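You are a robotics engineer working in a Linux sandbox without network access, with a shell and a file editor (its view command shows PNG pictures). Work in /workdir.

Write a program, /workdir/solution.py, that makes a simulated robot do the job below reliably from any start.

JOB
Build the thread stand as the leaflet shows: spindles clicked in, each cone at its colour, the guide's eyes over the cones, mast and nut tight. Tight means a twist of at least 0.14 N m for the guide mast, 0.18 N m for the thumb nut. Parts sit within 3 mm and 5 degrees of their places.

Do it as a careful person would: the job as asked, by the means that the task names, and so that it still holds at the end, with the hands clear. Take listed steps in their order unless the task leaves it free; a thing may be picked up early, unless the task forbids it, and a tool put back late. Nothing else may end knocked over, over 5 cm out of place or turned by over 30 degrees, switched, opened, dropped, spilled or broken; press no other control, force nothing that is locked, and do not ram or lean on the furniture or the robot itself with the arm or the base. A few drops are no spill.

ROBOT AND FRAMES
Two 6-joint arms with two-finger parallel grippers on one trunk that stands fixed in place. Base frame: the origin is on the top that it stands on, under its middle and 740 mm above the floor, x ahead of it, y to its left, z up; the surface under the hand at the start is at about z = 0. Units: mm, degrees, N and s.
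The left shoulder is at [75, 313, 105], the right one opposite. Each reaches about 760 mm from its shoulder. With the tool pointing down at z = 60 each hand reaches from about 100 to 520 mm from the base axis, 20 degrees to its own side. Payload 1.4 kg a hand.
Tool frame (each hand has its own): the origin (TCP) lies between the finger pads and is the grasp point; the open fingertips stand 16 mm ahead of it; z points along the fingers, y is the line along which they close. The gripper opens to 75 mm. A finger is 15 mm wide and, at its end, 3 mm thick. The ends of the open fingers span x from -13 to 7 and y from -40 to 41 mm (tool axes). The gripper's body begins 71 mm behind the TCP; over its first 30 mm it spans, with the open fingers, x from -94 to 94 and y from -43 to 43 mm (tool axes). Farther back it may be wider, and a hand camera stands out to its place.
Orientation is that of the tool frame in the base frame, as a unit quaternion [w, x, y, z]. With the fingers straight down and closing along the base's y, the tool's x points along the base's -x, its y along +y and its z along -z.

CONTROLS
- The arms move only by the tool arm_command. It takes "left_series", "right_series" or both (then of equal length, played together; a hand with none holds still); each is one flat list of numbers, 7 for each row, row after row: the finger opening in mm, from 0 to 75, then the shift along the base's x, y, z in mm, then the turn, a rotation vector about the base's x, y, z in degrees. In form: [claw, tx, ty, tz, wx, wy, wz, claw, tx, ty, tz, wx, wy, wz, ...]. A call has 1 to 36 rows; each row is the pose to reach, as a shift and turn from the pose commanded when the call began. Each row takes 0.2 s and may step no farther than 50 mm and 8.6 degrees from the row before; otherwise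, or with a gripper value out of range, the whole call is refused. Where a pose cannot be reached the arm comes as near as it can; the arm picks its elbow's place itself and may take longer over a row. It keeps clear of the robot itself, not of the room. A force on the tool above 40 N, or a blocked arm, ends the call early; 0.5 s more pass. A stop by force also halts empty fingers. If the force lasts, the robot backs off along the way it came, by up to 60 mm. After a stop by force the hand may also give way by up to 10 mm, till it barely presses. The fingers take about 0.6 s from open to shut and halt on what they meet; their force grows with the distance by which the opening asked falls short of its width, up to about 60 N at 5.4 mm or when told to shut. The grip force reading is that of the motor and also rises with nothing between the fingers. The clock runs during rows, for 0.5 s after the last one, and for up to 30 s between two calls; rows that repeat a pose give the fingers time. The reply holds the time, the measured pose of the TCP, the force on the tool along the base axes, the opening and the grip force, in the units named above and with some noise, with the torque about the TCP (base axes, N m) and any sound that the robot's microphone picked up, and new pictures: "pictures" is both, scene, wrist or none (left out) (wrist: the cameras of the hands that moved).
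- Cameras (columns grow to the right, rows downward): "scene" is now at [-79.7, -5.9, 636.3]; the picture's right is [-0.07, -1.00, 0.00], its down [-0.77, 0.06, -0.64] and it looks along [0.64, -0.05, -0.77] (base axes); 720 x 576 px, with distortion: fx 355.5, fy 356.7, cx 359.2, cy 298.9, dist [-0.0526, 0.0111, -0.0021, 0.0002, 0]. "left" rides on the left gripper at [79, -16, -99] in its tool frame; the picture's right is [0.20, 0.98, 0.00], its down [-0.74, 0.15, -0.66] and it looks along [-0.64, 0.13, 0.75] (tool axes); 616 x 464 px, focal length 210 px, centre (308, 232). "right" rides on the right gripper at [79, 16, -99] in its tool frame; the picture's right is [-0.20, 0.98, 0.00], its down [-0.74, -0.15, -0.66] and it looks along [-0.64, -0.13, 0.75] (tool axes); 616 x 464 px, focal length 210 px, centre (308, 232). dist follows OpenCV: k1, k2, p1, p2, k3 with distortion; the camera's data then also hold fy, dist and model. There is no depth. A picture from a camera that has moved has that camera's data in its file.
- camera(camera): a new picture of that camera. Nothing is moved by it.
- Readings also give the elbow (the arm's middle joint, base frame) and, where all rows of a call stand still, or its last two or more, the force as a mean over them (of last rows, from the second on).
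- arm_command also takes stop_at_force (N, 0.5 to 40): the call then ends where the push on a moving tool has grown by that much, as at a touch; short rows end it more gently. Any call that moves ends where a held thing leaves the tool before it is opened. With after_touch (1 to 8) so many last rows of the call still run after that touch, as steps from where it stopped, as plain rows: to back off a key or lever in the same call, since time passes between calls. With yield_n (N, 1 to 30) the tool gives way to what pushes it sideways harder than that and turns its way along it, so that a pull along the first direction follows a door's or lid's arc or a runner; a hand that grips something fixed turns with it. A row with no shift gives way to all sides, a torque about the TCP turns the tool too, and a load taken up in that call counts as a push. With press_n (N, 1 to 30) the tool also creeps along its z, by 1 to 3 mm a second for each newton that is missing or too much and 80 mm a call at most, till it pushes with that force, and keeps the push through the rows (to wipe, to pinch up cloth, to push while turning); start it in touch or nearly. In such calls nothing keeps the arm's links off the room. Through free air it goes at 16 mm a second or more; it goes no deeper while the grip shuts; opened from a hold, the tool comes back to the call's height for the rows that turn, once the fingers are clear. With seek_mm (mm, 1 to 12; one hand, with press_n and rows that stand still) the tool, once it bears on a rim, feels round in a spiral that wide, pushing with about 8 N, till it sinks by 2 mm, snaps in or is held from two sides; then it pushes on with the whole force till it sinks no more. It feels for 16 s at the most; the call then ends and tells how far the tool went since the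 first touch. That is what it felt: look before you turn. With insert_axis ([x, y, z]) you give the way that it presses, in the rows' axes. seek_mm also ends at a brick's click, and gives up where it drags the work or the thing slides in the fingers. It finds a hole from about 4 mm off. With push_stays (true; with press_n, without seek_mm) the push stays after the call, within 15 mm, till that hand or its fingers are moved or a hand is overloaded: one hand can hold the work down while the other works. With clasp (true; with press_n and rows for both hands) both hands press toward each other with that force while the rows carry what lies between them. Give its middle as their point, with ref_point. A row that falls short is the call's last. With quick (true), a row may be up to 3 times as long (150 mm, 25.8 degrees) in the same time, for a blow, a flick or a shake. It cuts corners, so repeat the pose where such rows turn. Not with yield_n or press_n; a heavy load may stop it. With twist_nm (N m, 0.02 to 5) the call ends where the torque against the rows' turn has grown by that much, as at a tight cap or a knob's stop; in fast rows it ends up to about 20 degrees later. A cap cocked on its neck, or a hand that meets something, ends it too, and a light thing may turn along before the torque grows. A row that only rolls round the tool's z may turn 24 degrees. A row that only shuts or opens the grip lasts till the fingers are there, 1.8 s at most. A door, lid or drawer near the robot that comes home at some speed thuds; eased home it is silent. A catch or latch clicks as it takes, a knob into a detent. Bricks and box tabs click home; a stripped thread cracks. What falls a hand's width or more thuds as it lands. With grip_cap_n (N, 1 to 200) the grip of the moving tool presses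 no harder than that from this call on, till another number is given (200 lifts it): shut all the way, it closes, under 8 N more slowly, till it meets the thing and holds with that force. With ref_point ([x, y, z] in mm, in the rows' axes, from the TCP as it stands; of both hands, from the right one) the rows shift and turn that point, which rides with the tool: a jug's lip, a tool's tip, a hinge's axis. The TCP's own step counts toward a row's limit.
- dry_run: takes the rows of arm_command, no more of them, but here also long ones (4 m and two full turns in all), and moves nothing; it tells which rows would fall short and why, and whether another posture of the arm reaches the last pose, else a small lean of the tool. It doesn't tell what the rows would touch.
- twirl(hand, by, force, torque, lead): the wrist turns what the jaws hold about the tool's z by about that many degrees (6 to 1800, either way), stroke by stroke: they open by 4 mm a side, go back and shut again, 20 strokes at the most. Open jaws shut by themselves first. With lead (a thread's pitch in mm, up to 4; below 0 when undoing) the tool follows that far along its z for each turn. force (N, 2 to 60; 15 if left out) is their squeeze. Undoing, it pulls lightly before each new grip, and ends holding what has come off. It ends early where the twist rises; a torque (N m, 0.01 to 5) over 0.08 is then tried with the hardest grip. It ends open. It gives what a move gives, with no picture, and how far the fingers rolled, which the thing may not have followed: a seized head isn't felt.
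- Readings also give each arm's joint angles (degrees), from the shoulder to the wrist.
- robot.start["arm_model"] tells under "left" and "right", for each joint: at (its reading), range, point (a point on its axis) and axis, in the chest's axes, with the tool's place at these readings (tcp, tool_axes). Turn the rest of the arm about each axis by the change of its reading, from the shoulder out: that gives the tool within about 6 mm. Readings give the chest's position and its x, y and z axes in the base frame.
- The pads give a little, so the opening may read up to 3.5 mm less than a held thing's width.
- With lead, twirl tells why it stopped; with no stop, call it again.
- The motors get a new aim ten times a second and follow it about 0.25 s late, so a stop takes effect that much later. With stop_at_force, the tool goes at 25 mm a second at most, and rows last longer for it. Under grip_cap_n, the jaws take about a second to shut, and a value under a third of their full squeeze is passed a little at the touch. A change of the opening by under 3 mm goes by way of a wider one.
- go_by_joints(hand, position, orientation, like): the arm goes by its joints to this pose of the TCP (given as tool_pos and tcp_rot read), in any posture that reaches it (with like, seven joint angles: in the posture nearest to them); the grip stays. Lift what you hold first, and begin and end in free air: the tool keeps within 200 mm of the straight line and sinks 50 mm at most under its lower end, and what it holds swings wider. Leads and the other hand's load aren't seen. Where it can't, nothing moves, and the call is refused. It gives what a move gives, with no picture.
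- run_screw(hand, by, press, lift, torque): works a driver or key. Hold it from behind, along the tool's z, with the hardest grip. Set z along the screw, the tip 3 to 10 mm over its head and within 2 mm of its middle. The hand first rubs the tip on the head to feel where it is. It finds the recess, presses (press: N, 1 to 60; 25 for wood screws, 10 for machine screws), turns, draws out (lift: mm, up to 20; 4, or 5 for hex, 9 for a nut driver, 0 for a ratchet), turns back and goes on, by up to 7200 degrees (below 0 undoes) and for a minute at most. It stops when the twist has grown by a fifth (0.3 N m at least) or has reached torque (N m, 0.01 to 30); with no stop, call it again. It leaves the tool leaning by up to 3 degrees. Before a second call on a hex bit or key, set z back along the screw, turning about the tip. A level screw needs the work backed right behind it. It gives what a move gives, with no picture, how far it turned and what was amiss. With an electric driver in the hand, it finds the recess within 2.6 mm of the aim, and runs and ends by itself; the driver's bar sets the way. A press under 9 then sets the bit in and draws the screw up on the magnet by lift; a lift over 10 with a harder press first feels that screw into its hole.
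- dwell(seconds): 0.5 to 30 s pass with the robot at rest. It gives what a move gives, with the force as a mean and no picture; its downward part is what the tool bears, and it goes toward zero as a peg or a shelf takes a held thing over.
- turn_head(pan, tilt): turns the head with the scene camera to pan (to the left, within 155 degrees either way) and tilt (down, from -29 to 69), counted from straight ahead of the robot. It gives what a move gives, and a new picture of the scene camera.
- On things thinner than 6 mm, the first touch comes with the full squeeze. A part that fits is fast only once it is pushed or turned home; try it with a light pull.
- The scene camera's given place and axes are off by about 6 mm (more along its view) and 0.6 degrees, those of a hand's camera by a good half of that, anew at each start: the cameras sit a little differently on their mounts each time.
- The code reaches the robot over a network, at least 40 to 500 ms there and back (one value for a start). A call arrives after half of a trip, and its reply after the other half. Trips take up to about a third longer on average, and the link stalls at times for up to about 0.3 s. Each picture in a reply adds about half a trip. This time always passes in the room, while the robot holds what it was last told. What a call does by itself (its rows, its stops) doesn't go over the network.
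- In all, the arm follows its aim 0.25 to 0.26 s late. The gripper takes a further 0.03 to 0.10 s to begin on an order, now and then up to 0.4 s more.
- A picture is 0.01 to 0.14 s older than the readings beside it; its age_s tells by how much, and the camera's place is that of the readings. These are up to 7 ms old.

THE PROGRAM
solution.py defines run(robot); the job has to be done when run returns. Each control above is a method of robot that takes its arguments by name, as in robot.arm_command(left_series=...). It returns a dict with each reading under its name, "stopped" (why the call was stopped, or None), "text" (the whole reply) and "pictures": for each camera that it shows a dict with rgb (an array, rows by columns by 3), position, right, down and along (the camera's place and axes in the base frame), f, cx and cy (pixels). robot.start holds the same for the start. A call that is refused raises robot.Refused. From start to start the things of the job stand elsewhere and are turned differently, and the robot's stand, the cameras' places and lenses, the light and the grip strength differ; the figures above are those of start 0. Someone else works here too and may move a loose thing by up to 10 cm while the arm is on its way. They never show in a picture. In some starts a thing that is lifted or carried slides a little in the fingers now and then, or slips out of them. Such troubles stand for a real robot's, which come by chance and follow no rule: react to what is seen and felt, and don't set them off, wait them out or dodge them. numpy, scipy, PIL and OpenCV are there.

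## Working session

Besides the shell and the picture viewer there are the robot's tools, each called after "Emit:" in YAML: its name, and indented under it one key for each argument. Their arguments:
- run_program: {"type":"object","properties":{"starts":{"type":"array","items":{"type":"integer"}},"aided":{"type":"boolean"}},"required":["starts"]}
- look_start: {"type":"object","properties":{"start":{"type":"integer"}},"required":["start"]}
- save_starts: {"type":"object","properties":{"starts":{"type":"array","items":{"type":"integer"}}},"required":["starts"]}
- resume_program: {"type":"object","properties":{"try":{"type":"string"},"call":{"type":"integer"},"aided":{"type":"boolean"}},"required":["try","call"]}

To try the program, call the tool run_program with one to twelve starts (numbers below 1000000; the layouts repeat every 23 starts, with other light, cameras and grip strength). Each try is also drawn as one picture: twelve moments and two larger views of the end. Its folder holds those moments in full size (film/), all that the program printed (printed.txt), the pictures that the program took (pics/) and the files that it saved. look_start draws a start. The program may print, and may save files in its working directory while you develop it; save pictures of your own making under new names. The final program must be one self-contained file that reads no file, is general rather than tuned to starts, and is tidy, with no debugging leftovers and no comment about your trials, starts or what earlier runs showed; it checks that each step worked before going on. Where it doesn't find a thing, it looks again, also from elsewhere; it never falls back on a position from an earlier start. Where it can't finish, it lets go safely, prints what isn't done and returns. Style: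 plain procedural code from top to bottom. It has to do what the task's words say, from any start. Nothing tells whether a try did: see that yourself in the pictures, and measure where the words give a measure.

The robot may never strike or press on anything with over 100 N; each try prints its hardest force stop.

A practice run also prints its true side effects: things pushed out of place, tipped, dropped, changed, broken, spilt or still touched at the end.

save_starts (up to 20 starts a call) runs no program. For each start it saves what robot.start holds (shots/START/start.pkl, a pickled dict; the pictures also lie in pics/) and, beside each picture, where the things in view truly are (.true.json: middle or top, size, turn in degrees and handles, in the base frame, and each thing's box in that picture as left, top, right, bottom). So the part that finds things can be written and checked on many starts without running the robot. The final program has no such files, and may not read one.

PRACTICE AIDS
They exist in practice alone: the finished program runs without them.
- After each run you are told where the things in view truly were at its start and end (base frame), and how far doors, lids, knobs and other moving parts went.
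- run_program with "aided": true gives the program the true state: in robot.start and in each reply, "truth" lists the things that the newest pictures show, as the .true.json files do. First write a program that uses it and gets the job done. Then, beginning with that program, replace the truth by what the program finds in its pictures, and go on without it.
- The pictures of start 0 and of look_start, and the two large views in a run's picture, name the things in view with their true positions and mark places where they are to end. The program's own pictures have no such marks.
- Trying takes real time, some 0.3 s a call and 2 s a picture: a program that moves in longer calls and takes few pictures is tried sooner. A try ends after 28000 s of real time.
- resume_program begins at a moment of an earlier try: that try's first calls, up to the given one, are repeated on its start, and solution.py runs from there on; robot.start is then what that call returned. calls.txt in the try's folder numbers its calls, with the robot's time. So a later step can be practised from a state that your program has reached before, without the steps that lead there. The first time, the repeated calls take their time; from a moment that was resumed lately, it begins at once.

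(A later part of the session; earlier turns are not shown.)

```bash
cd /workdir; cat src/p4*.py src/p6*.py
```

```text
# ------------------------------------------------------------------ finding things on the table

BOXES = {}
LEAFLET_HALF = 210
TABLE_GRID = np.mgrid[30:690:3, -670:860:3, 0:1].reshape(3, -1).T.astype(float)
KEY_SPOTS = {"pad": ("dark", [10]), "adapter": ("dark", [17]), "guide": ("dark", [8]), "nut": ("brass", [18]),
             "mast": ("grey", [165]), "spindle": ("grey", [30, 85]), "rack": ("grey", [89]),
             **{colour: (colour, [40]) for colour in COLOURS}}
LEAST_SCORE = {"pad": 0.5, "adapter": 0.48, "guide": 0.45, "nut": 0.52, "mast": 0.48, "spindle": 0.45, "rack": 0.4,
               **{colour: 0.4 for colour in COLOURS}}
EMPTY_SPOTS = []
SOUGHT_IN_VAIN = []


def find_plate(view):
    """Finds the square of four colour dots, and so the plate and which colour belongs where."""
    dots = []
    for colour in COLOURS:
        _, _, stats, centres = cv2.connectedComponentsWithStats(np.uint8(view["tints"][TINTS.index(colour)] > 0.5))
        places = points_at_height(view, centres, PLATE_TOP)
        dots.append(places[(stats[:, 4] > 12) & (stats[:, 4] < 220) & on_table(places)])
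    best = None
    for choice in np.ndindex(*map(len, dots)):
        places = np.array([dot[index] for dot, index in zip(dots, choice)])
        spokes = (places - places.mean(0)) @ [1, 1j, 0]
        axes = rot_z(np.angle(-np.sum(spokes ** 4)) / 4)
        misses = norm((places - places.mean(0)) @ axes - DOTS[:, None], axis=2)
        if best is None or misses.min(1).max() < best[0]:
            best = misses.min(1).max(), (places.mean(0), axes), [COLOURS[index] for index in misses.argmin(1)]
    if best is None or best[0] > 9:
        return False
    set_part("plate", "plate", best[1], pose_spread(12, 0.7, 0.05, 2))
    PARTS["plate"]["colours"] = best[2]
    return bool(measure(view, "plate"))


def find_leaflet(view):
    """Notes the leaflet's foot line behind the plate, so that the hands keep off it."""
    centre = part_pose("plate")[0]
    grid = np.mgrid[125:500:4, -330:331:10, 0:1].T[0] + [*centre[:2], 0]
    paper = lookup(view["tints"], TINTS.index("grey"), pixels_of(view, grid))
    runs = np.lib.stride_tricks.sliding_window_view(paper, 8, axis=1).min(2) > 0.4
    feet = grid[np.arange(len(grid)), runs.argmax(1)][runs.any(1)] - [0, centre[1], 0]
    inner = feet[abs(feet[:, 1]) < 150]
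    if len(inner) > 15:
        slope = np.median((inner[8:, 0] - inner[:-8, 0]) / (inner[8:, 1] - inner[:-8, 1]))
        ahead = np.median(inner[:, 0] - slope * inner[:, 1])
        along, middles = feet[abs(feet[:, 0] - ahead - slope * feet[:, 1]) < 12, 1], np.arange(-120, 121, 5)
        counts = (abs(along - middles[:, None]) <= LEAFLET_HALF).sum(1)
        middles = middles[counts >= counts.max() - 1]
        axes = rot_z(-np.arctan(slope)) @ rot_y(12 * DEG)
        BOXES["leaflet"] = (([ahead, centre[1], 0] + axes @ [20, middles.mean(), 150], axes),
                            np.array([22, LEAFLET_HALF + np.ptp(middles) / 2, 160]))


def looks_alike(kind, other):
    """Whether a part of another kind could be taken for one of this kind."""
    tints = [KEY_SPOTS[kind][0], "light" if other == "plate" else KEY_SPOTS[other][0]]
    return tints[0] in ("grey", tints[1]) or sorted(tints) == ["brass", "yellow"]


def sight_limits(view, kind, *without):
    """For each pixel, the level distance from the camera up to which a part of this kind can be made out.

    The known parts cut it short; it is nil on those that look alike, on the colour dots and on the robot.
    """
    (eye, axes), spokes, rows = camera_pose(view), ring(1, 0.4), standing_frusta(*without)
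    ends = rows[:, :3] + np.outer([0, 1], rows[:, 6])[..., None] * rows[:, 3:6]
    layers = sorted(zip(norm((ends - eye)[..., :2], axis=2).min(0), rows), key=lambda layer: -layer[0])
    unlike = [name for name, part in PARTS.items() if not looks_alike(kind, part["kind"])]
    dots = [np.r_[chain(part_pose("plate"), (dot, np.eye(3)))[0], UP, 1, 11, 11] for dot in DOTS]
    limits = np.full(view["hidden"].shape, 1e4, np.float32)
    for distance, row in layers + [(0.0, row) for row in [*standing_frusta(*without, *unlike), *dots]]:
        rim = spokes[:, :2] @ np.linalg.svd(row[None, 3:6])[2][1:]
        local = (row[:3] + np.vstack([rim * row[7], rim * row[8] + row[3:6] * row[6]]) - eye) @ axes
        if local[:, 2].min() > 20:
            hull = cv2.convexHull(project(view, local).round().astype(np.int32))
            cv2.fillConvexPoly(limits, hull, distance)
            cv2.polylines(limits, [hull], True, distance, 3)
    return limits * (cv2.dilate(np.uint8(view["hidden"]), np.ones((9, 9), np.uint8)) == 0)


def scores_at(view, kind, places, axes, limits):
    """How well the part's outline matches at each of many places; hidden stretches count a little against it.

    A few samples of the outline sort out the hopeless places first.
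    """
    scores, distances = np.zeros(len(places)), norm((places - camera_pose(view)[0])[:, :2], axis=1)
    cells = pixels_of(view, places) // (0.35 * view["lens"][0, 0]) @ [1000, 1]
    for cell in np.unique(cells):
        group = np.nonzero(cells == cell)[0]
        middle = places[group].mean(0)
        whole = whole_outline(view, kind, (middle, axes), 3)
        for step in (len(whole[0]) // 14 + 1, 1):
            points, normals, tints = (column[::step] for column in whole)
            pixels = pixels_of(view, points + (places[group] - middle)[:, None])
            shown = lookup(limits[None], 0, pixels) > distances[group, None]
            scores[group] = (match(view, pixels, normals, tints) * shown).sum(1) / (0.75 * shown.sum(1) + 0.25 * len(points) + 1)
            group = group[scores[group] > 0.25]
    return scores


def over_plate(places, margin=0.0):
    return abs((places - part_pose("plate")[0]) @ part_pose("plate")[1])[..., :2].max(-1) < PLATE_HALF + margin


def vacant_spots(view, name, without):
    """The spots in a camera's range at which a part may lie: on the table or, once it was lost, on the plate."""
    spots = TABLE_GRID[(view["camera"] == "scene") | (norm((TABLE_GRID - camera_pose(view)[0])[:, :2], axis=1) < 420)]
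    free = ~over_plate(spots, 8) | (over_plate(spots, -8) & (name in LOST))
    if "leaflet" in BOXES:
        (middle, axes), half = BOXES["leaflet"]
        local = (spots - middle) @ axes
        free &= (local[:, 0] < -half[0] - 18) | (abs(local[:, 1]) > half[1] + local[:, 0])
    for row in standing_frusta("plate", *without):
        if row[2] < 12 and row[5] > 0.9:
            free &= (spots[:, 0] - row[0]) ** 2 + (spots[:, 1] - row[1]) ** 2 > (row[7] + 5) ** 2
    return spots[free] + PLATE_TOP * over_plate(spots[free])[:, None] * UP


def candidates(view, name, spots, limits):
    """For each way in which a part may rest, the few poses at which its outline matches a picture best.

    Only such poses are scored in which the part's first and last key spot show the right colour.
    """
    kind, chosen = PART_KINDS[name], []
    tint, heights = KEY_SPOTS[kind]
    keys = np.outer(heights, UP) + ([RACK_HOLES[spindle] for spindle in racked()] if kind == "rack" else 0)
    slack = np.ones((9, 9) if kind in COLOURS else (5, 5), np.uint8)
    shade = cv2.dilate(view["tints"][TINTS.index(tint)] * (limits > 0), slack)[None] > 0.3
    for lean_deg in RESTING_LEANS_DEG[kind][:None if name in LOST else 1]:
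        place, axes = standing_on(kind, np.zeros(3), rot_y(lean_deg * DEG))
        place -= (place + axes @ keys[0]) * [1, 1, 0]
        hits, found = spots[lookup(shade, 0, pixels_of(view, spots + place + axes @ keys[0]))], []
        span, step = {"rack": (360 if name in PARTS else 180, 3), "guide": (90, 3)}.get(kind, (360, 300 / MIDDLE[kind][2] if lean_deg % 180 else 360))
        for spin in map(rot_z, np.arange(0, span, step) * DEG):
            places = hits + spin @ place
            places = places[lookup(shade, 0, pixels_of(view, places + spin @ axes @ keys[-1]))]
            scores = scores_at(view, kind, places, spin @ axes, limits)
            found += [(scores[k], (places[k], spin @ axes)) for k in np.nonzero(scores > 0.6 * LEAST_SCORE[kind])[0]]
        best = []
        for _, pose in sorted(found, key=lambda entry: -entry[0])[:2000]:
            if len(best) < (20 if kind == "spindle" else 5) and all(norm(pose[0] - other[0]) > 20 or norm(pose[1] - other[1]) > 1.5 for other in best):
                best.append(pose)
        chosen += best
    if kind == "spindle" and "rack" in PARTS:
        chosen += [chain(part_pose("rack"), (hole - PIN * UP, np.eye(3))) for hole in RACK_HOLES.values()]
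    return chosen


def shrunk(view, factor):
    """A view with pixels so many times as large."""
    tones = cv2.GaussianBlur(view["tones"], (0, 0), 0.45 * factor - 0.44)[::factor, ::factor].copy()
    return dict(view, lens=view["lens"] / [[factor], [factor], [1]], hidden=view["hidden"][::factor, ::factor],
                tints=tint_maps(*cv2.split(tones)), edges=edge_maps(tones))


def best_nearby(kind, pose, views, others, step):
    """The score over all views and the pose that is best of many up to about a step away from this one."""
    size = norm(SKIN[kind][:, :3] - MIDDLE[kind], axis=1).mean()
    changes = step * np.sqrt(np.linspace(0, 1, 400))[:, None] * SAMPLES[:400] / np.repeat([1, size], 3)
    scores = np.zeros(len(changes))
    for view in views:
        points, normals, tints, share = outline(view, kind, pose, others, 3)
        if len(points):
            pixels, rates = pixel_rates(view, points, middle_of(kind, pose))
            pixels = pixels + np.tensordot(changes, rates, 1)
            shown = ~lookup(view["hidden"][None], 0, pixels)
            scores += (match(view, pixels, normals, tints) * shown).mean(1) * share / (0.75 * share + 0.25)
    return scores.max() / len(views), tipped(kind, pose, changes[scores.argmax()])


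def free_poses(kind, seeds, views, world):
    """The few poses around some seeds that suit several pictures best, for a part that may lean on or lie across anything."""
    jolts = SAMPLES[:30] * pose_spread(8, 8, 20, 20) + np.r_[10 * UP, 0, 0, 0]
    poses = seeds + [tipped(kind, pose, jolt) for pose, jolt in zip(itertools.cycle(seeds), jolts)]
    for factor, steps in ((4, (10, 7, 5, 4, 3)), (2, (4, 3, 2, 1.5)), (1, (3, 1.5, 1, 0.7, 0.5))):
        coarse, found = [shrunk(view, factor) for view in views], []
        for pose in poses + [end_for_end(kind, pose) for pose in poses[:2]]:
            for step in steps:
                score, pose = best_nearby(kind, pose, coarse, world[0], step)
            afloat = abs(gaps_to(placed(pose, SKIN[kind]), world).min())
            found.append((score - 0.01 * max(afloat - 3, 0), pose))
        poses = [pose for _, pose in sorted(found, key=lambda entry: -entry[0])[:max(len(found) // 3, 6)]]
    return poses + [end_for_end(kind, poses[0])]


def one_sidedness(view, pose):
    """How unlike the two sides of a supposed spindle look, from 0 to 1; if they differ, it is rather the edge of something."""
    axis = pose[0] + np.outer(np.arange(10, 100, 8), pose[1][:, 2])
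    across = np.cross(pose[1][:, 2], pose[0] - camera_pose(view)[0])
    sides = pixels_of(view, axis + np.outer([-14, 14], across / norm(across))[:, None])
    return np.ptp(lookup(view["tints"], TINTS.index("grey"), sides).mean(1))


def missing():
    """The loose parts that were never found, were lost, or were not where they should be at the last look."""
    return [name for name in PART_KINDS if name not in racked() and (name != "rack" or racked())
            and (name not in PARTS or (PARTS[name]["misses"] and not PARTS[name]["holder"]))]


def locate(name, views, radius=np.inf):
    """Looks through some pictures for a part, around where it is expected, and takes the pose that suits them best.

    After each search in vain, a poorer match will do.
    """
    kind, without, best = PART_KINDS[name], missing() + racked() * (name == "rack"), (-np.inf, None)
    least = LEAST_SCORE[kind] - 0.06 * min(SOUGHT_IN_VAIN.count(name), 3) / np.sqrt(len(views))
    if name in ("mast", "rack") and name not in LOST:
        sights = [sight_limits(view, kind, *without, *(set(PARTS) - {"mast", *RACK_HOLES})) for view in views]
    else:
        sights = [sight_limits(view, kind, *without) for view in views]
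    expected = spot_of(name) if name in PARTS else LOST.get(name, spot_of("plate"))
    others = standing_frusta(*without)
    notes = []  # dbg
    spots = vacant_spots(views[0], name, without)
    spots = spots[norm(spots - expected, axis=1) < radius + MIDDLE[kind][2]]
    poses = [pose for view, limits in zip(views, sights) for pose in candidates(view, name, spots, limits)]
    if len(views) > 1:
        poses += free_poses(kind, [part_pose(name)] + poses, views, surroundings(*without))
    for pose in poses:
        middle, scores, snugs = middle_of(kind, pose), [], []
        modes = about(middle - pose[0], pose_spread(3, 0.3, 0.3, 3 + 10 * (kind in ("nut", "adapter"))))
        for view, limits in zip(views, sights):
            fit = best_fit(view, kind, pose, others, modes @ modes.T) or dict(pose=pose, snug=0.0)
            pose = fit["pose"]
            scores.append(scores_at(view, kind, pose[0][None], pose[1], limits)[0]
                          - (0.2 * one_sidedness(view, pose) if kind == "spindle" else 0))
            snugs.append(fit["snug"])
        score = np.mean(scores)
        if len(views) == 1:
            score -= 0.1 * sum(norm((middle - spot)[:2]) < 30 for spot in EMPTY_SPOTS)
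        merit = score + 0.5 * np.mean(snugs) - norm(middle - expected) / 4000
        notes.append((round(float(merit), 2), round(float(score), 2), *middle.round().astype(int).tolist(), round(lean(pose) / DEG), round(np.arctan2(*pose[1][1::-1, 2]) / DEG)))  # dbg
        if score > least and merit > best[0]:
            best = merit, pose
    dbg("find", name, views[0]["camera"], best[1] is not None, *[n for k, n in enumerate(sorted(notes)[::-1]) if all(norm(np.subtract(n[2:], m[2:]) * [1, 1, 1, 0.3, 0.3 * (10 < n[5] < 170)]) > 9 for m in sorted(notes)[::-1][:k])][:3])
    if best[1] is not None:
        note_found(name, best[1], views)


def resting(kind, pose):
    """The pose in which a part would come to rest on the table or the plate."""
    tip = min(np.array(RESTING_LEANS_DEG[kind]) * DEG - lean(pose), key=abs)
    hinge, spot = np.cross(UP, pose[1][:, 2]), middle_of(kind, pose) * [1, 1, 0]
    return standing_on(kind, spot + PLATE_TOP * over_plate(spot) * UP, turn(tip * hinge / (norm(hinge) + 1e-9)) @ pose[1])


def note_found(name, pose, views):
    """Takes in a part that has turned up. One that was lost stays unsure until it has been seen from two sides."""
    kind = PART_KINDS[name]
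    if kind == "pad" and lean(pose) > 90 * DEG:
        pose = end_for_end(kind, pose)
    rest = resting(kind, pose)
    if kind == "spindle" and lean(pose) < 45 * DEG:
        set_part(name, kind, pose, pose_spread(2, 0.2, 2, 0), pivot=PIN)
    elif len(views) > 1 and abs(placed(pose, SKIN[kind]) - placed(rest, SKIN[kind])).max() > 6:
        set_part(name, kind, pose, pose_spread(3, 2, 3, 3), pivot=MIDDLE[kind][2])
    else:
        set_part(name, kind, rest, pose_spread(10, 0.1, 0.1, 4), pivot=MIDDLE[kind][2])
    for spindle in racked() if kind == "rack" else ():
        set_part(spindle, "spindle", (RACK_HOLES[spindle] - PIN * UP, np.eye(3)), pose_spread(0.3, 0.2, 0.2, 0), "rack", PIN)
    for view in views:
        measure(view, name, 0.35)
    PARTS[name].update(misses=0, unsure=name in LOST and len(views) < 2)


def find_missing(view, names):
    for name in names:
        if name in missing():
            locate(name, [view])


# ------------------------------------------------------------------ looking

def snap(camera):
    return make_view(camera, act("camera", camera=camera)["pictures"][camera])


def looseness(name):
    """The modes in which a part may have slid or been nudged since the last look."""
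    kind, holder, (place, axes) = PARTS[name]["kind"], PARTS[name]["holder"], own_pose(name)
    if holder in SIDE:
        swing, roll = 0.5 if kind == "spindle" and name not in LOST else 5, 4 if kind == "guide" else 0.5
        return np.c_[about(8 * UP - place, np.r_[0.7, 0.2, 0.7, np.array([roll, swing, roll]) * DEG]),
                     np.r_[4 * UP @ tool_pose(holder)[1], 0, 0, 0]]
    if holder:
        return about(PIN * UP, pose_spread(0, 0, 3 * (holder == "rack"), 4 * (kind == "guide")))
    return about(axes @ MIDDLE[kind], pose_spread(5, 0, 0, 4))


def dark_top(view, pose):
    """How clearly, from 0 to 1, a spindle's top shows here as it does between the fingers, where it mirrors their black."""
    light = lookup(view["tones"][None, ..., 0], 0, pixels_of(view, pose[0] + np.outer([101, 103, 104, 108, 109], pose[1][:, 2])))
    return ramp(light[3:].mean() - max(light[:3].max(), -1.2), 0.1, 0.7)


def note_slide(view, name):
    """A held part may have slid far down in the fingers while its flanks look the same, so each height is tried."""
    part, pose, others, drops = PARTS[name], part_pose(name), standing_frusta(name, "plate", "rack"), np.arange(-10, 35, 2.5)
    root = about(tool_pose(part["holder"])[0] - pose[0], pose_spread(0.7, 1, 1, 1))
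    fits = [fine_fit(view, part["kind"], raised(pose, -drop), others, root, np.zeros(6)) for drop in drops]
    merits = np.array([fit["snug"] + fit["score"] - 0.008 * norm(fit["guess"]) ** 2
                       + 0.25 * (part["kind"] == "spindle" and dark_top(view, fit["pose"]))
                       if fit and fit["share"] > 0.25 else 0 for fit in fits])
    if merits.max() > max(merits[abs(drops) < 3].max() + 0.13, 0.9):
        dbg("  SLIDE", name, drops[merits.argmax()], merits.max(), merits[abs(drops) < 3].max())
        down = -UP @ tool_pose(part["holder"])[1]
        part["pose"] = part["pose"][0] + drops[merits.argmax()] * down, part["pose"][1]
        doubt(name, np.r_[2 * down, 0, 0, 0][:, None])


def look(camera, *first, reach=np.inf):
    """Takes a picture and fits the named parts, then the others within reach. Returns the view with what it showed."""
    view = snap(camera)
    eye = camera_pose(view)[0]
    others = sorted((name for name in PARTS if name not in racked()), key=lambda name: (
        name != "plate", PARTS[name]["kind"] in ("spindle", "mast", "rack"), norm(part_pose(name)[0] - eye)))
    view["seen"] = {}
    if held_by(camera) in first and not fallen(held_by(camera)):
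        note_slide(view, held_by(camera))
    for name in [*first, *others]:
        if name not in view["seen"] and (name in first or norm(part_pose(name)[0] - eye) < reach):
            view["seen"][name] = measure(view, name, loose=looseness(name) * (name in first))
    dbg("  look", camera, " ".join(f"{n}:{'?YN'[[None, True, False].index(s)]}" + ("(" + view.get("fits", {}).get(n, "") + ")") * (n in first or s is False) for n, s in view["seen"].items() if s is not None or n in first))
    return view


def bearing(hand, place):
    return np.arctan2(place[1] - SHOULDER[hand][1], place[0] - SHOULDER[hand][0])


def tool_axes(yaw, tilt):
    """The tool pointing down, tilted toward the yaw's direction, with its fingers closing level."""
    return rot_z(yaw) @ rot_y(np.pi - tilt)


def viewpoint(hand, spot, aside, tilt, nearest, margin=35):
    """Joint angles from which the hand's camera sees a spot, from as near as there is room; None if there are none."""
    room, axes = room_for(hand), tool_axes(bearing(hand, spot) + aside, tilt)
    for distance in range(nearest, 480, 25):
        joints = joints_for(hand, (spot - axes @ [55 - 0.26 * distance, 0, distance], axes))
        joints = np.clip(joints, JOINT_LOW + 4 * DEG, JOINT_HIGH - 4 * DEG)
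        palm = forward(hand, joints)[0] - forward(hand, joints)[1] @ TOOL - SHOULDER[hand]
        if room(joints) > margin and abs(joints[0]) < 100 * DEG and palm @ rot_z(joints[0])[:, 0] > 70:
            return joints
    return None


def survey():
    """Parks the arms and looks over the table until the plate and all parts are found."""
    for hand in SIDE:
        park(hand)
    for pan in (5, 30, -20, 5):
        if pan != ROBOT["pan"]:
            act("turn_head", pan=pan, tilt=55)
            ROBOT["pan"] = pan
        view = look("scene")
        if view["seen"].get("plate") or find_plate(view):
            if "leaflet" not in BOXES:
                find_leaflet(view)
            find_missing(view, missing())
            if not missing() and pan == 5:
                return
    if "plate" not in PARTS:
        raise Trouble("the base plate is not in sight")


def glance():
    """Sees whether the loose parts are still where they were."""
    view = snap("scene")
    gone = [name for name, part in PARTS.items() if not part["holder"] and measure(view, name, 0.35, learn=False) is False]
    dbg("  glance", gone)
    find_missing(view, gone)


def look_at(spot, aside, nearest, *first):
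    """Looks at a spot with the nearer hand's camera, or else with the other's. Returns the view, or None."""
    for hand in sorted(SIDE, key=lambda hand: abs(norm(spot - SHOULDER[hand]) - 330)):
        park(OTHER[hand])
        ARMS[hand]["grip"] = 75.0
        for tilt in (15, 35):
            joints = viewpoint(hand, spot, aside * DEG, tilt * DEG, nearest, 20 + nearest / 10)
            if joints is not None:
                travel(hand, joints)
                return look(hand, *first, reach=2 * nearest + 150)
    return None


def examine(name):
    """Looks at a part that has turned up again from the three sides that show it best, to tell for sure how it lies."""
    kind, others, options, views = PARTS[name]["kind"], standing_frusta(name), [], []
    spot, skin = middle_of(kind, part_pose(name)), placed(part_pose(name), SKIN[kind])[:, :3]
    for hand in SIDE:
        park(hand)
        ARMS[hand]["grip"] = 75.0
    for hand, aside, tilt in itertools.product(SIDE, range(-80, 81, 40), (15, 40)):
        joints = viewpoint(hand, spot, aside * DEG, tilt * DEG, 85 if kind in ("mast", "guide") else 50, 25)
        if joints is not None:
            eye = chain(pose_at(hand, joints), MOUNT[hand])[0]
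            options.append([blocked(eye, skin, others, 0).mean() + norm(eye - spot) / 500, hand, joints, (eye - spot) / norm(eye - spot)])
    for _ in options[:3]:
        _, hand, joints, side = min(options, key=lambda option: option[0])
        for option in options:
            option[0] += 0.6 * np.exp(-norm(option[3] - side) ** 2 / 0.3)
        park(OTHER[hand])
        travel(hand, joints)
        views.append(look(hand, reach=400))
    PARTS[name]["misses"] = 1
    if views:
        locate(name, views, 70 + 60 * (kind == "spindle"))
    PARTS[name]["unsure"] = False
    if PARTS[name]["misses"]:
        forget(name)
        EMPTY_SPOTS.append(spot)


def seek(names):
    """Looks with the hands' cameras till these parts are found: where they were last known, and then all over the table."""
    spots = [spot_of(name) if name in PARTS else LOST[name] for name in names if name in PARTS or name in LOST]
    spots += [np.array([x, y, 0.0]) for x, y in ((210, 300), (130, 490), (130, 110), (520, 330), (130, -110), (210, -300),
                                                 (130, -490), (520, 50), (330, 580), (520, -250), (330, -520))]
    for spot in spots:
        view = look_at(spot, 0, 130) if set(names) & set(missing()) else None
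        if view:
            find_missing(view, missing())
    SOUGHT_IN_VAIN.extend(set(names) & set(missing()))


def calibrate(hand):
    """Looks at the known parts from several postures, which tells the arm's and the camera's errors."""
    places = np.array([part_pose(name)[0] for name in PARTS])
    own = places[np.argsort(norm(places - SHOULDER[hand] - [300, 0, 0], axis=1))[:6]].mean(0)
    plate = part_pose("plate")[0]
    park(OTHER[hand])
    for spot, aside, tilt, nearest in ((plate, 0, 40, 330), (plate, 50, 35, 260), (own, 55, 30, 220),
                                       (own, -55, 30, 170), (own, 0, 15, 120), (plate, -55, 25, 120), (plate, 10, 10, 90)):
        joints = viewpoint(hand, spot, aside * SIDE[hand] * DEG, tilt * DEG, nearest, 30 + nearest / 8)
        if joints is not None:
            travel(hand, joints)
            view = look(hand, "plate", reach=600)
            if any(view["seen"].values()):
                find_missing(view, [name for name in missing() if name not in PARTS])
```

```bash
cd /workdir; cat src/p5*.py; cat dev/build.sh dev/head.py dev/wrap.py dev/drop.py
```

```text
# ------------------------------------------------------------------ room to move

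WALL = (np.array([850.0, 0, 400]), np.eye(3)), np.array([100.0, 1500, 500])
KEEP_OFF = np.c_[POSTS[:, :6], [(85, 65, 35), (300, 24, 24)] + [(108, 58, 58)] * 2 + [(58, 38, 36)] * 4]


def skin_of(kind):
    """Points on a part's surface, as balls without size."""
    points = []
    for row in FRUSTA[kind]:
        across = np.linalg.svd(row[None, 3:6])[2][1:]
        for share in np.linspace(0, 1, int(row[6] / 30) + 2):
            radius = row[7] + share * (row[8] - row[7])
            points.append(row[:3] + share * row[6] * row[3:6] + radius * ring(radius, 14)[::1 + 2 * (radius < 9), :2] @ across)
    return np.pad(np.vstack(points), ((0, 0), (0, 1)))


SKIN = {kind: skin_of(kind) for kind in SHAPES}


def held_by(hand):
    return next((name for name, part in PARTS.items() if part["holder"] == hand), None)


def surroundings(*without):
    """What an arm has to keep clear of: frusta and boxes."""
    boxes = [WALL, *BOXES.values()]
    if "plate" in PARTS:
        boxes.append((raised(part_pose("plate"), -PLATE_TOP / 2), np.array([PLATE_HALF, PLATE_HALF, PLATE_TOP / 2])))
    if "rack" in PARTS:
        boxes.append((raised(part_pose("rack"), -RACK_TOP / 2), RACK_HALF))
    return standing_frusta("rack", *without), boxes


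def gaps_to(balls, world):
    """The least gap between the balls and each frustum, each box and, last, the table."""
    (frusta, boxes), centres = world, balls[:, :3]
    feet, axis, length = frusta[:, :3], frusta[:, 3:6], frusta[:, 6]
    level = centres @ axis.T - (feet * axis).sum(1)
    radial = np.sqrt(abs((centres ** 2).sum(1)[:, None] - 2 * centres @ feet.T + (feet ** 2).sum(1) - level ** 2))
    out = radial - frusta[:, 7] - (frusta[:, 8] - frusta[:, 7]) * np.clip(level / length, 0, 1)
    over = np.maximum(-level, level - length)
    gaps = [np.where((out > 0) & (over > 0), np.sqrt(out ** 2 + over ** 2), np.maximum(out, over))]
    for (middle, axes), half in boxes:
        beyond = abs((centres - middle) @ axes) - half
        gaps.append(norm(np.maximum(beyond, 0), axis=1) + np.minimum(beyond.max(1), 0))
    return (np.column_stack(gaps + [centres[:, 2]]) - balls[:, 3:]).min(0)


def self_room(hand, joints, gap):
    """A measure like a gap that falls to zero where the robot would no longer let the arm come nearer to its body."""
    (upper, fore, wrist, tool), (body, fingers) = links(hand, joints), hand_balls(hand, gap)
    body[body[:, 0] < 0, 3] += 10
    outer = np.vstack([placed(wrist, LINK_BALLS[2]), placed(tool, np.vstack([body, fingers]))])
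    every = np.vstack([outer, placed(fore, LINK_BALLS[1]), placed(upper, LINK_BALLS[0][-2:])])
    own = np.array([[*upper[0], *upper[1][:, 2], UPPER_ARM[2], 36, 16]])
    return 3 * (min(gaps_to(every, (KEEP_OFF, []))[:-1].min(), gaps_to(outer, (own, []))[0]) - 11)


def upper_arm_room(balls, world):
    return gaps_to(balls, (world[0][:-len(POSTS)], world[1])).min() - 8


def room_for(hand):
    """A function that tells the least gap around this arm and its load, for any joint angles."""
    held, other, gap = held_by(hand), ARMS[OTHER[hand]], max(ARMS[hand]["gap"], ARMS[hand]["grip"])
    frusta, boxes = surroundings(held)
    balls = np.vstack(arm_balls(OTHER[hand], other["joints"], other["gap"]))
    balls = np.vstack([balls[balls[:, 3] > 15], balls[balls[:, 3] <= 15][::8] + [0, 0, 0, 14]])
    drums = np.c_[balls[:, :3] - balls[:, 3:] * UP, np.tile(UP, (len(balls), 1)), balls[:, 3:] * [2, 1, 1]]
    world = np.vstack([drums, frusta]), boxes
    load = placed(own_pose(held), SKIN[PARTS[held]["kind"]]) if held else np.zeros((0, 4))

    def room(joints):
        upper, *rest = arm_balls(hand, joints, gap)
        return min(gaps_to(np.vstack(rest + [placed(pose_at(hand, joints), load)]), world).min(),
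                   upper_arm_room(upper, world), self_room(hand, joints, gap))
    return room


# ------------------------------------------------------------------ moving the arms

ROBOT = {}
STIFFNESS = np.array([80.0, 80, 80, 40, 10, 10])
FRICTION = np.array([0.4, 0.5, 0.45, 0.5, 0.75, 0.7]) * DEG
LOAD_FRICTION = np.array([0, 0.07, 0.07, 0.35, 0.3, 0]) * DEG
PARKED = {hand: np.array([135 * side, 30, 45, 80, 0, 0]) * DEG for hand, side in SIDE.items()}
FOLDED = np.array([-12, 78, 72, 0, 0]) * DEG
JOINT_SETS = np.array(list(np.ndindex(*[2] * 6))[1:], bool)


class Trouble(Exception):
    """A step did not go as it should."""


def act(control, **arguments):
    try:
        reply = getattr(ROBOT["robot"], control)(**arguments)
    except ROBOT["robot"].Refused as refusal:
        raise Trouble(f"the robot refused a call: {refusal}")
    note_reply(reply)
    ROBOT["heard"] += "".join(line for line in reply["text"].splitlines() if line.startswith("heard"))
    return reply


def start_arms(robot):
    ROBOT.update(robot=robot, heard="", pan=None)
    note_reply(robot.start)
    for arm in ARMS.values():
        arm.update(command=arm["joints"], grip=75.0, width=0.0, ease=np.zeros(6), friction=np.ones(6), failed=[])


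def stride(hand, first, second):
    """The step between two sets of joint angles, in full rows."""
    (a, a_axes), (b, b_axes) = forward(hand, first), forward(hand, second)
    angle = np.arccos(min((np.sum(a_axes * b_axes) - 1) / 2, 1))
    return max(norm(b - a) / 48, angle / (8.3 * DEG), abs(second - first).max() / (12 * DEG))


def play(hand, commands, **options):
    """Sends joint commands as rows of tool poses."""
    arm = ARMS[hand]
    rows = [arm["command"]]
    for command in commands:
        length = stride(hand, rows[-1], command)
        rows += list(np.linspace(rows[-1], command, 2 if length < 1 else int(1.5 * length) + 2)[1:])
    for first in range(1, len(rows), 36):
        start, series = forward(hand, rows[first - 1]), []
        for command in rows[first:first + 36]:
            place, axes = forward(hand, command)
            series += [arm["grip"], *(place - start[0]), *(turn_vector(axes @ start[1].T) / DEG)]
        reply = act("arm_command", **{hand + "_series": [float(number) for number in series]}, **options)
        arm["command"] = command
        if reply["stopped"]:
            take_stand(hand, arm["joints"])
            if "twist_nm" in options and "torque" in reply["stopped"]:
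                break
            raise Trouble(f"the {hand} arm was stopped: {reply['stopped']}")
        if "out of reach" in reply["text"]:
            take_stand(hand, arm["joints"])
            if stride(hand, command, arm["joints"]) > 1:
                raise Trouble(f"the {hand} arm can't get there")
            return play(hand, rows[first + 36:], **options) if rows[first + 36:] else reply
    return reply


def take_stand(hand, joints):
    """Sets the commanded pose outright, as rows only ever add to it."""
    ARMS[hand]["command"] = joints
    place, axes = forward(hand, joints)
    try:
        act("go_by_joints", hand=hand, position=place.tolist(),
            orientation=np.roll(Rotation.from_matrix(axes).as_quat(), 1).tolist())
    except Trouble:
        pass


def set_grip(hand, opening, force=200):
    ARMS[hand]["grip"] = opening
    play(hand, [ARMS[hand]["command"]], grip_cap_n=force)


def leads(hand, joints, changes):
    """How far the commands must run ahead of joints that move by these changes, to overcome their friction."""
    arm = ARMS[hand]
    friction = arm["friction"] * (FRICTION + LOAD_FRICTION * abs(weight_torques(joints)))
    return arm["ease"] + friction * np.clip(changes / (0.003 * DEG), -1, 1)


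def led(hand, path):
    """The commands that take the joints along a path."""
    changes = np.diff([ARMS[hand]["joints"], *path], axis=0)
    return [joints + leads(hand, joints, change) for joints, change in zip(path, changes)]


def follow(hand, path, learn=True):
    """Leads the joints along a path, a point a row, and leaves them at ease. In free air it learns their friction."""
    arm, commands = ARMS[hand], led(hand, path)
    rest = path[-1] + arm["ease"]
    play(hand, commands + [commands[-1]] * 2 + [rest])
    if learn:
        way = np.sign(commands[-1] - rest) * (abs(commands[-1] - rest) > 0.2 * DEG)
        short = np.clip(path[-1] - arm["joints"], -DEG, DEG) * abs(way)
        arm["ease"] = np.clip(arm["ease"] + 0.45 * short, -2 * DEG, 2 * DEG)
        arm["friction"] = np.clip(arm["friction"] + 0.12 * way * short / DEG, 0.5, 2)


def paced(hand, points, speed):
    """Points along a path, one for each row, at a share of the full speed and with gentle ends."""
    along = np.cumsum([0] + [stride(hand, a, b) + 1e-6 for a, b in zip(points, points[1:])])
    count, steps = 0, np.zeros(1)
    while steps.sum() < along[-1]:
        count += 1
        steps = np.minimum(np.minimum(0.3 * np.arange(1, count + 1), 0.07 * np.arange(count, 0, -1) ** 1.7), 0.93 * speed)
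    stops = np.cumsum(steps) / steps.sum() * along[-1]
    return np.transpose([np.interp(stops, along, column) for column in np.transpose(points)])


def straight(hand, goal, speed=0.5):
    """The path that takes the tool straight to a pose."""
    place, axes = tool_pose(hand)
    shift, spin = goal[0] - place, turn_vector(goal[1] @ axes.T)
    points = [joints_for(hand, (place + share * shift, turn(share * spin) @ axes)) for share in np.linspace(0, 1, 9)]
    return paced(hand, np.clip(points, JOINT_LOW, JOINT_HIGH), speed)


def lifted(hand, joints, height):
    """The arm raised by a height, with the tool swung outward as far as the wrist needs for that."""
    place, axes = raised(forward(hand, joints), height)
    for swing in np.arange(0, 90, 2) * DEG:
        found = inverse(hand, (place, turn(-swing * rot_z(joints[0])[:, 1]) @ axes))
        if found[3] <= max(JOINT_HIGH[3] - 2 * DEG, joints[3] + 1e-6) and found[2] >= min(32 * DEG, joints[2] - 1e-6):
            break
    return np.clip(found, JOINT_LOW, JOINT_HIGH)


def joined(hand, corners):
    """Closely spaced joint angles along the straight lines between some."""
    return [joints for a, b in zip(corners, corners[1:]) for joints in np.linspace(a, b, int(2 * stride(hand, a, b)) + 3)]


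def travel(hand, goal):
    """Goes up, across and down to these joint angles, no higher than the things on the way ask for, or a tall one that is missing.

    To and from its parking place the arm swings round folded, since what stands beside the table is not known.
    """
    room, ends, best = room_for(hand), (ARMS[hand]["joints"], goal), (-np.inf, None)
    least = [min(room(end), 14) - 4 for end in ends]
    via = [np.r_[85 * DEG * SIDE[hand], FOLDED]] if max(end[0] * SIDE[hand] for end in ends) > 120 * DEG else []
    for level in range(240 if set(missing()) & {"mast", "rack", *COLOURS} else 0, 481, 40):
        rises = [max(level - forward(hand, end)[0][2], 0) for end in ends]
        legs = [[lifted(hand, end, height) for height in np.linspace(0, rise, int(rise / 25) + 2)]
                for end, rise in zip(ends, rises)]
        across = joined(hand, [legs[0][-1], *via, legs[1][-1]])
        spare = min([min(map(room, across)) - 28] + [2 * (min(map(room, leg)) - low) for leg, low in zip(legs, least)])
        if spare > best[0] + 1:
            best = spare, legs[0] + across + legs[1][::-1]
        if spare > 0:
            break
    dbg("  travel", hand, level, best[0])
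    if best[0] < -22:
        raise Trouble(f"there is no clear way for the {hand} arm")
    ARMS[hand]["ease"] *= 0.5
    follow(hand, paced(hand, best[1], 1.0), learn=False)
    take_stand(hand, ARMS[hand]["command"])


def parked(hand):
    return abs(ARMS[hand]["joints"] - PARKED[hand]).max() < 5 * DEG


def park(hand):
    if not parked(hand):
        travel(hand, PARKED[hand])


def park_high(hand):
    """Parks an arm by a way that passes over anything that may stand on the table."""
    joints = ARMS[hand]["joints"]
    corners = [lifted(hand, joints, height) for height in range(0, 181, 30)]
    corners += [np.r_[joints[0], FOLDED], np.r_[0.8 * PARKED[hand][0], FOLDED], PARKED[hand]]
    follow(hand, paced(hand, joined(hand, corners), 1.0), learn=False)
    take_stand(hand, ARMS[hand]["command"])


def jacobian(hand, joints, point):
    """How a point that rides with the tool shifts, and how the tool turns, with each joint."""
    back = invert(pose_at(hand, joints))
    moves = [chain(pose_at(hand, joints + 1e-5 * unit), back) for unit in np.eye(6)]
    return np.transpose([np.r_[place + axes @ point - point, axes[2, 1], axes[0, 2], axes[1, 0]]
                         for place, axes in moves]) / 1e-5


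def nudge(hand, point, miss, allowed):
    """Takes out a small miss (shift, turn) at a point with as few joints as will do, since each one that moves adds scatter."""
    rates, miss = allowed @ jacobian(hand, ARMS[hand]["joints"], point), allowed @ miss
    options = []
    for chosen in JOINT_SETS:
        change = np.zeros(6)
        change[chosen] = np.linalg.solve(rates[:, chosen].T @ rates[:, chosen] + np.eye(chosen.sum()) / (3 * DEG) ** 2,
                                         rates[:, chosen].T @ miss)
        options.append((norm(miss - rates @ change) ** 2 + norm(0.08 * DEG * rates[:, chosen]) ** 2, change))
    change = min(options, key=lambda option: option[0])[1]
    slack = np.clip(ARMS[hand]["slack"] + change / (0.1 * DEG), -1, 1) - ARMS[hand]["slack"]
    follow(hand, (ARMS[hand]["joints"] + change - 0.7 * value(hand)[12:18] * slack)[None])


def pushing(hand, joints, point, force, torque=(0, 0, 0)):
    """What to add to the joint commands so that the tool exerts a force (N) and a torque (N m) at a point."""
    return jacobian(hand, joints, point).T @ np.r_[np.divide(force, 1000), torque] / STIFFNESS


def relax(hand):
    play(hand, [ARMS[hand]["joints"] + ARMS[hand]["ease"]])


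#!/bin/bash
# build.sh [extra files...] : development build with the logging wrapper
cd /workdir; cat dev/head.py src/p*.py "$@" dev/wrap.py > solution.py; python3 -m py_compile solution.py && wc -l solution.py
import os as _os; _os.environ["OMP_NUM_THREADS"]=_os.environ["OPENBLAS_NUM_THREADS"]="1"


# ---- development wrapper (not part of the final program)
import pickle as _pickle, time as _time, os as _os, traceback as _tb, sys as _sys
np.set_printoptions(suppress=True, linewidth=170, precision=2)
cv2.setNumThreads(1)
_LOG = []
_NOTES = []
def dbg(*a):
    line = f"[{len(_LOG) - 1}] " + " ".join(f"{x:.2f}" if isinstance(x, float) else str(x) for x in a)
    _NOTES.append(line)
    if _os.environ.get("ECHO"): print(line)
    elif not _os.environ.get("REPLAY"): open("dbg.txt", "a").write(line + "\n")
_STATE = ("BELIEF", "PARTS", "ARMS", "WOOD", "LOST", "EMPTY_SPOTS", "BOXES", "SOUGHT_IN_VAIN")
_CAP = 6300
_T0 = _time.time()
def keep_state(tag=""):
    dbg("STATE", tag)
    if not _os.environ.get("REPLAY"):
        _pickle.dump({k: globals()[k] for k in _STATE if k in globals()}, open(f"state_{len(_LOG) - 1}.pkl", "wb"))
        _pickle.dump(_LOG, open("log.pkl", "wb"))
def load_state(blob):
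    for k, v in _pickle.loads(blob).items():
        globals()[k].clear()
        (globals()[k].extend if isinstance(v, list) else globals()[k].update)(v)
def _lite(r):
    r = dict(r)
    r["pictures"] = {c: {k: v for k, v in p.items() if k != "rgb"} for c, p in (r.get("pictures") or {}).items()}
    return r
class _Logged:
    def __init__(self, robot):
        self.robot, self.start, self.Refused = robot, robot.start, robot.Refused
        _LOG.append(dict(name="start", args={}, r=_lite(robot.start)))
    def __getattr__(self, name):
        def call(**k):
            t = _time.time()
            if t - _T0 > _CAP and not _os.environ.get("REPLAY"): raise RuntimeError("dev time cap")
            f, who = _sys._getframe(1), []
            while f and f.f_code.co_name != "run": who.append(f.f_code.co_name); f = f.f_back
            e = dict(name=name, args=k, who=who[::-1], cpu=_time.process_time(), cmd={h: a.get("command") for h, a in ARMS.items()}, band={h: np.copy(a.get("band")) for h, a in ARMS.items()})
            try: r = getattr(self.robot, name)(**k)
            except self.Refused as x:
                _LOG.append(dict(e, r=None, refused=str(x))); dbg("REFUSED", name, str(x)[:200]); raise
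            _LOG.append(dict(e, r=_lite(r), dt=_time.time() - t))
            if r.get("stopped"): dbg("STOPPED", r["stopped"])
            for line in r["text"].split("\n"):
                if not line.startswith(("clock", "left_", "right_", "chest", "head pan", "left joints", "right joints", "stop")) and name != "camera" and line.strip(): dbg("TEXT", line[:200])
            return r
        return call
_run = run
def run(robot):
    t = _time.time()
    try: _run(_Logged(robot))
    except Exception:
        dbg(_tb.format_exc()); print(_tb.format_exc()[-600:])
    finally:
        keep_state("end"); print("calls", len(_LOG), "cpu", round(_time.process_time()), "real", round(_time.time() - t))
def resume(robot, path):
    load_state(open(path, "rb").read()); ROBOT["robot"] = robot; note_reply(robot.start)


# ---- development only: opens the fingers on the way now and then, to practise picking things up again
_H = {}
_play, _leaflet, _install, _run0 = play, leaflet, install, run
def play(hand, commands, **options):
    name = held_by(hand)
    f, who = _sys._getframe(1), []
    while f: who.append(f.f_code.co_name); f = f.f_back
    kind = PART_KINDS.get(name)
    when = "travel" if "bring_over" in who else "lift" if who[:3] == ["follow", "shift", "pick"] else None
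    if name and when and _H.get("next") == when and kind == _H["kind"]:
        _H["next"] = None
        row = int(_H["rng"].uniform(0.15, 0.85) * (len(commands) - 3)) + 1
        _play(hand, commands[:row])
        dbg("DROPPING", name, when, part_pose(name)[0])
        ARMS[hand]["grip"] = min(ARMS[hand]["width"] + 5, 75)
        _play(hand, [commands[row - 1]] * 3)
        ARMS[hand]["grip"] = 0
        if when == "lift": ARMS[hand]["grip"] = min(ARMS[hand]["width"] + 5, 75); _play(hand, commands[row:]); ARMS[hand]["grip"] = 0
        raise Trouble("practice drop")
    return _play(hand, commands, **options)
def leaflet():
    steps = _leaflet()
    return steps if _H["full"] else [([seats[k] for k in _H["two"]] if len(seats) > 1 else seats, fasten) for seats, fasten in steps]
def install(kind, seat, fasten):
    if seat.get("given up"): return
    if not seat.get("begun"):
        chance = dict(mast=0, spindle=0, pad=0.05, adapter=0.25, guide=1, nut=1).get(kind, 0.4) if _H["full"] else dict(pad=0.5).get(kind, 1)
        _H.update(kind=kind, next=None if _H["rng"].random() > chance else "lift" if kind != "spindle" and _H["rng"].random() < 0.2 else "travel")
    seat["begun"] = True
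    _H["limit"] = len(_LOG) + 330
    try: _install(kind, seat, fasten)
    except (Trouble, TimeoutError) as trouble:
        dbg("GAVE UP", kind, trouble); print("GAVE UP", kind, trouble); seat["given up"] = True
        if kind in ("mast", "spindle", "guide"): raise Trouble("gave up")
        _H["limit"] += 100; persist(free_hands, kind, seat)
_recover = recover
def recover(*a, **k):
    if len(_LOG) > _H["limit"]: raise TimeoutError("too many calls")
    _recover(*a, **k)
def run(robot):
    seed = int(robot.start["pictures"]["scene"]["rgb"].astype(np.int64).sum())
    _H.update(rng=np.random.default_rng(seed), full=seed % 2 == 0)
    _H["two"] = _H["rng"].permutation(4)[:2]
    print("full" if _H["full"] else "reduced")
    _run0(robot)
```

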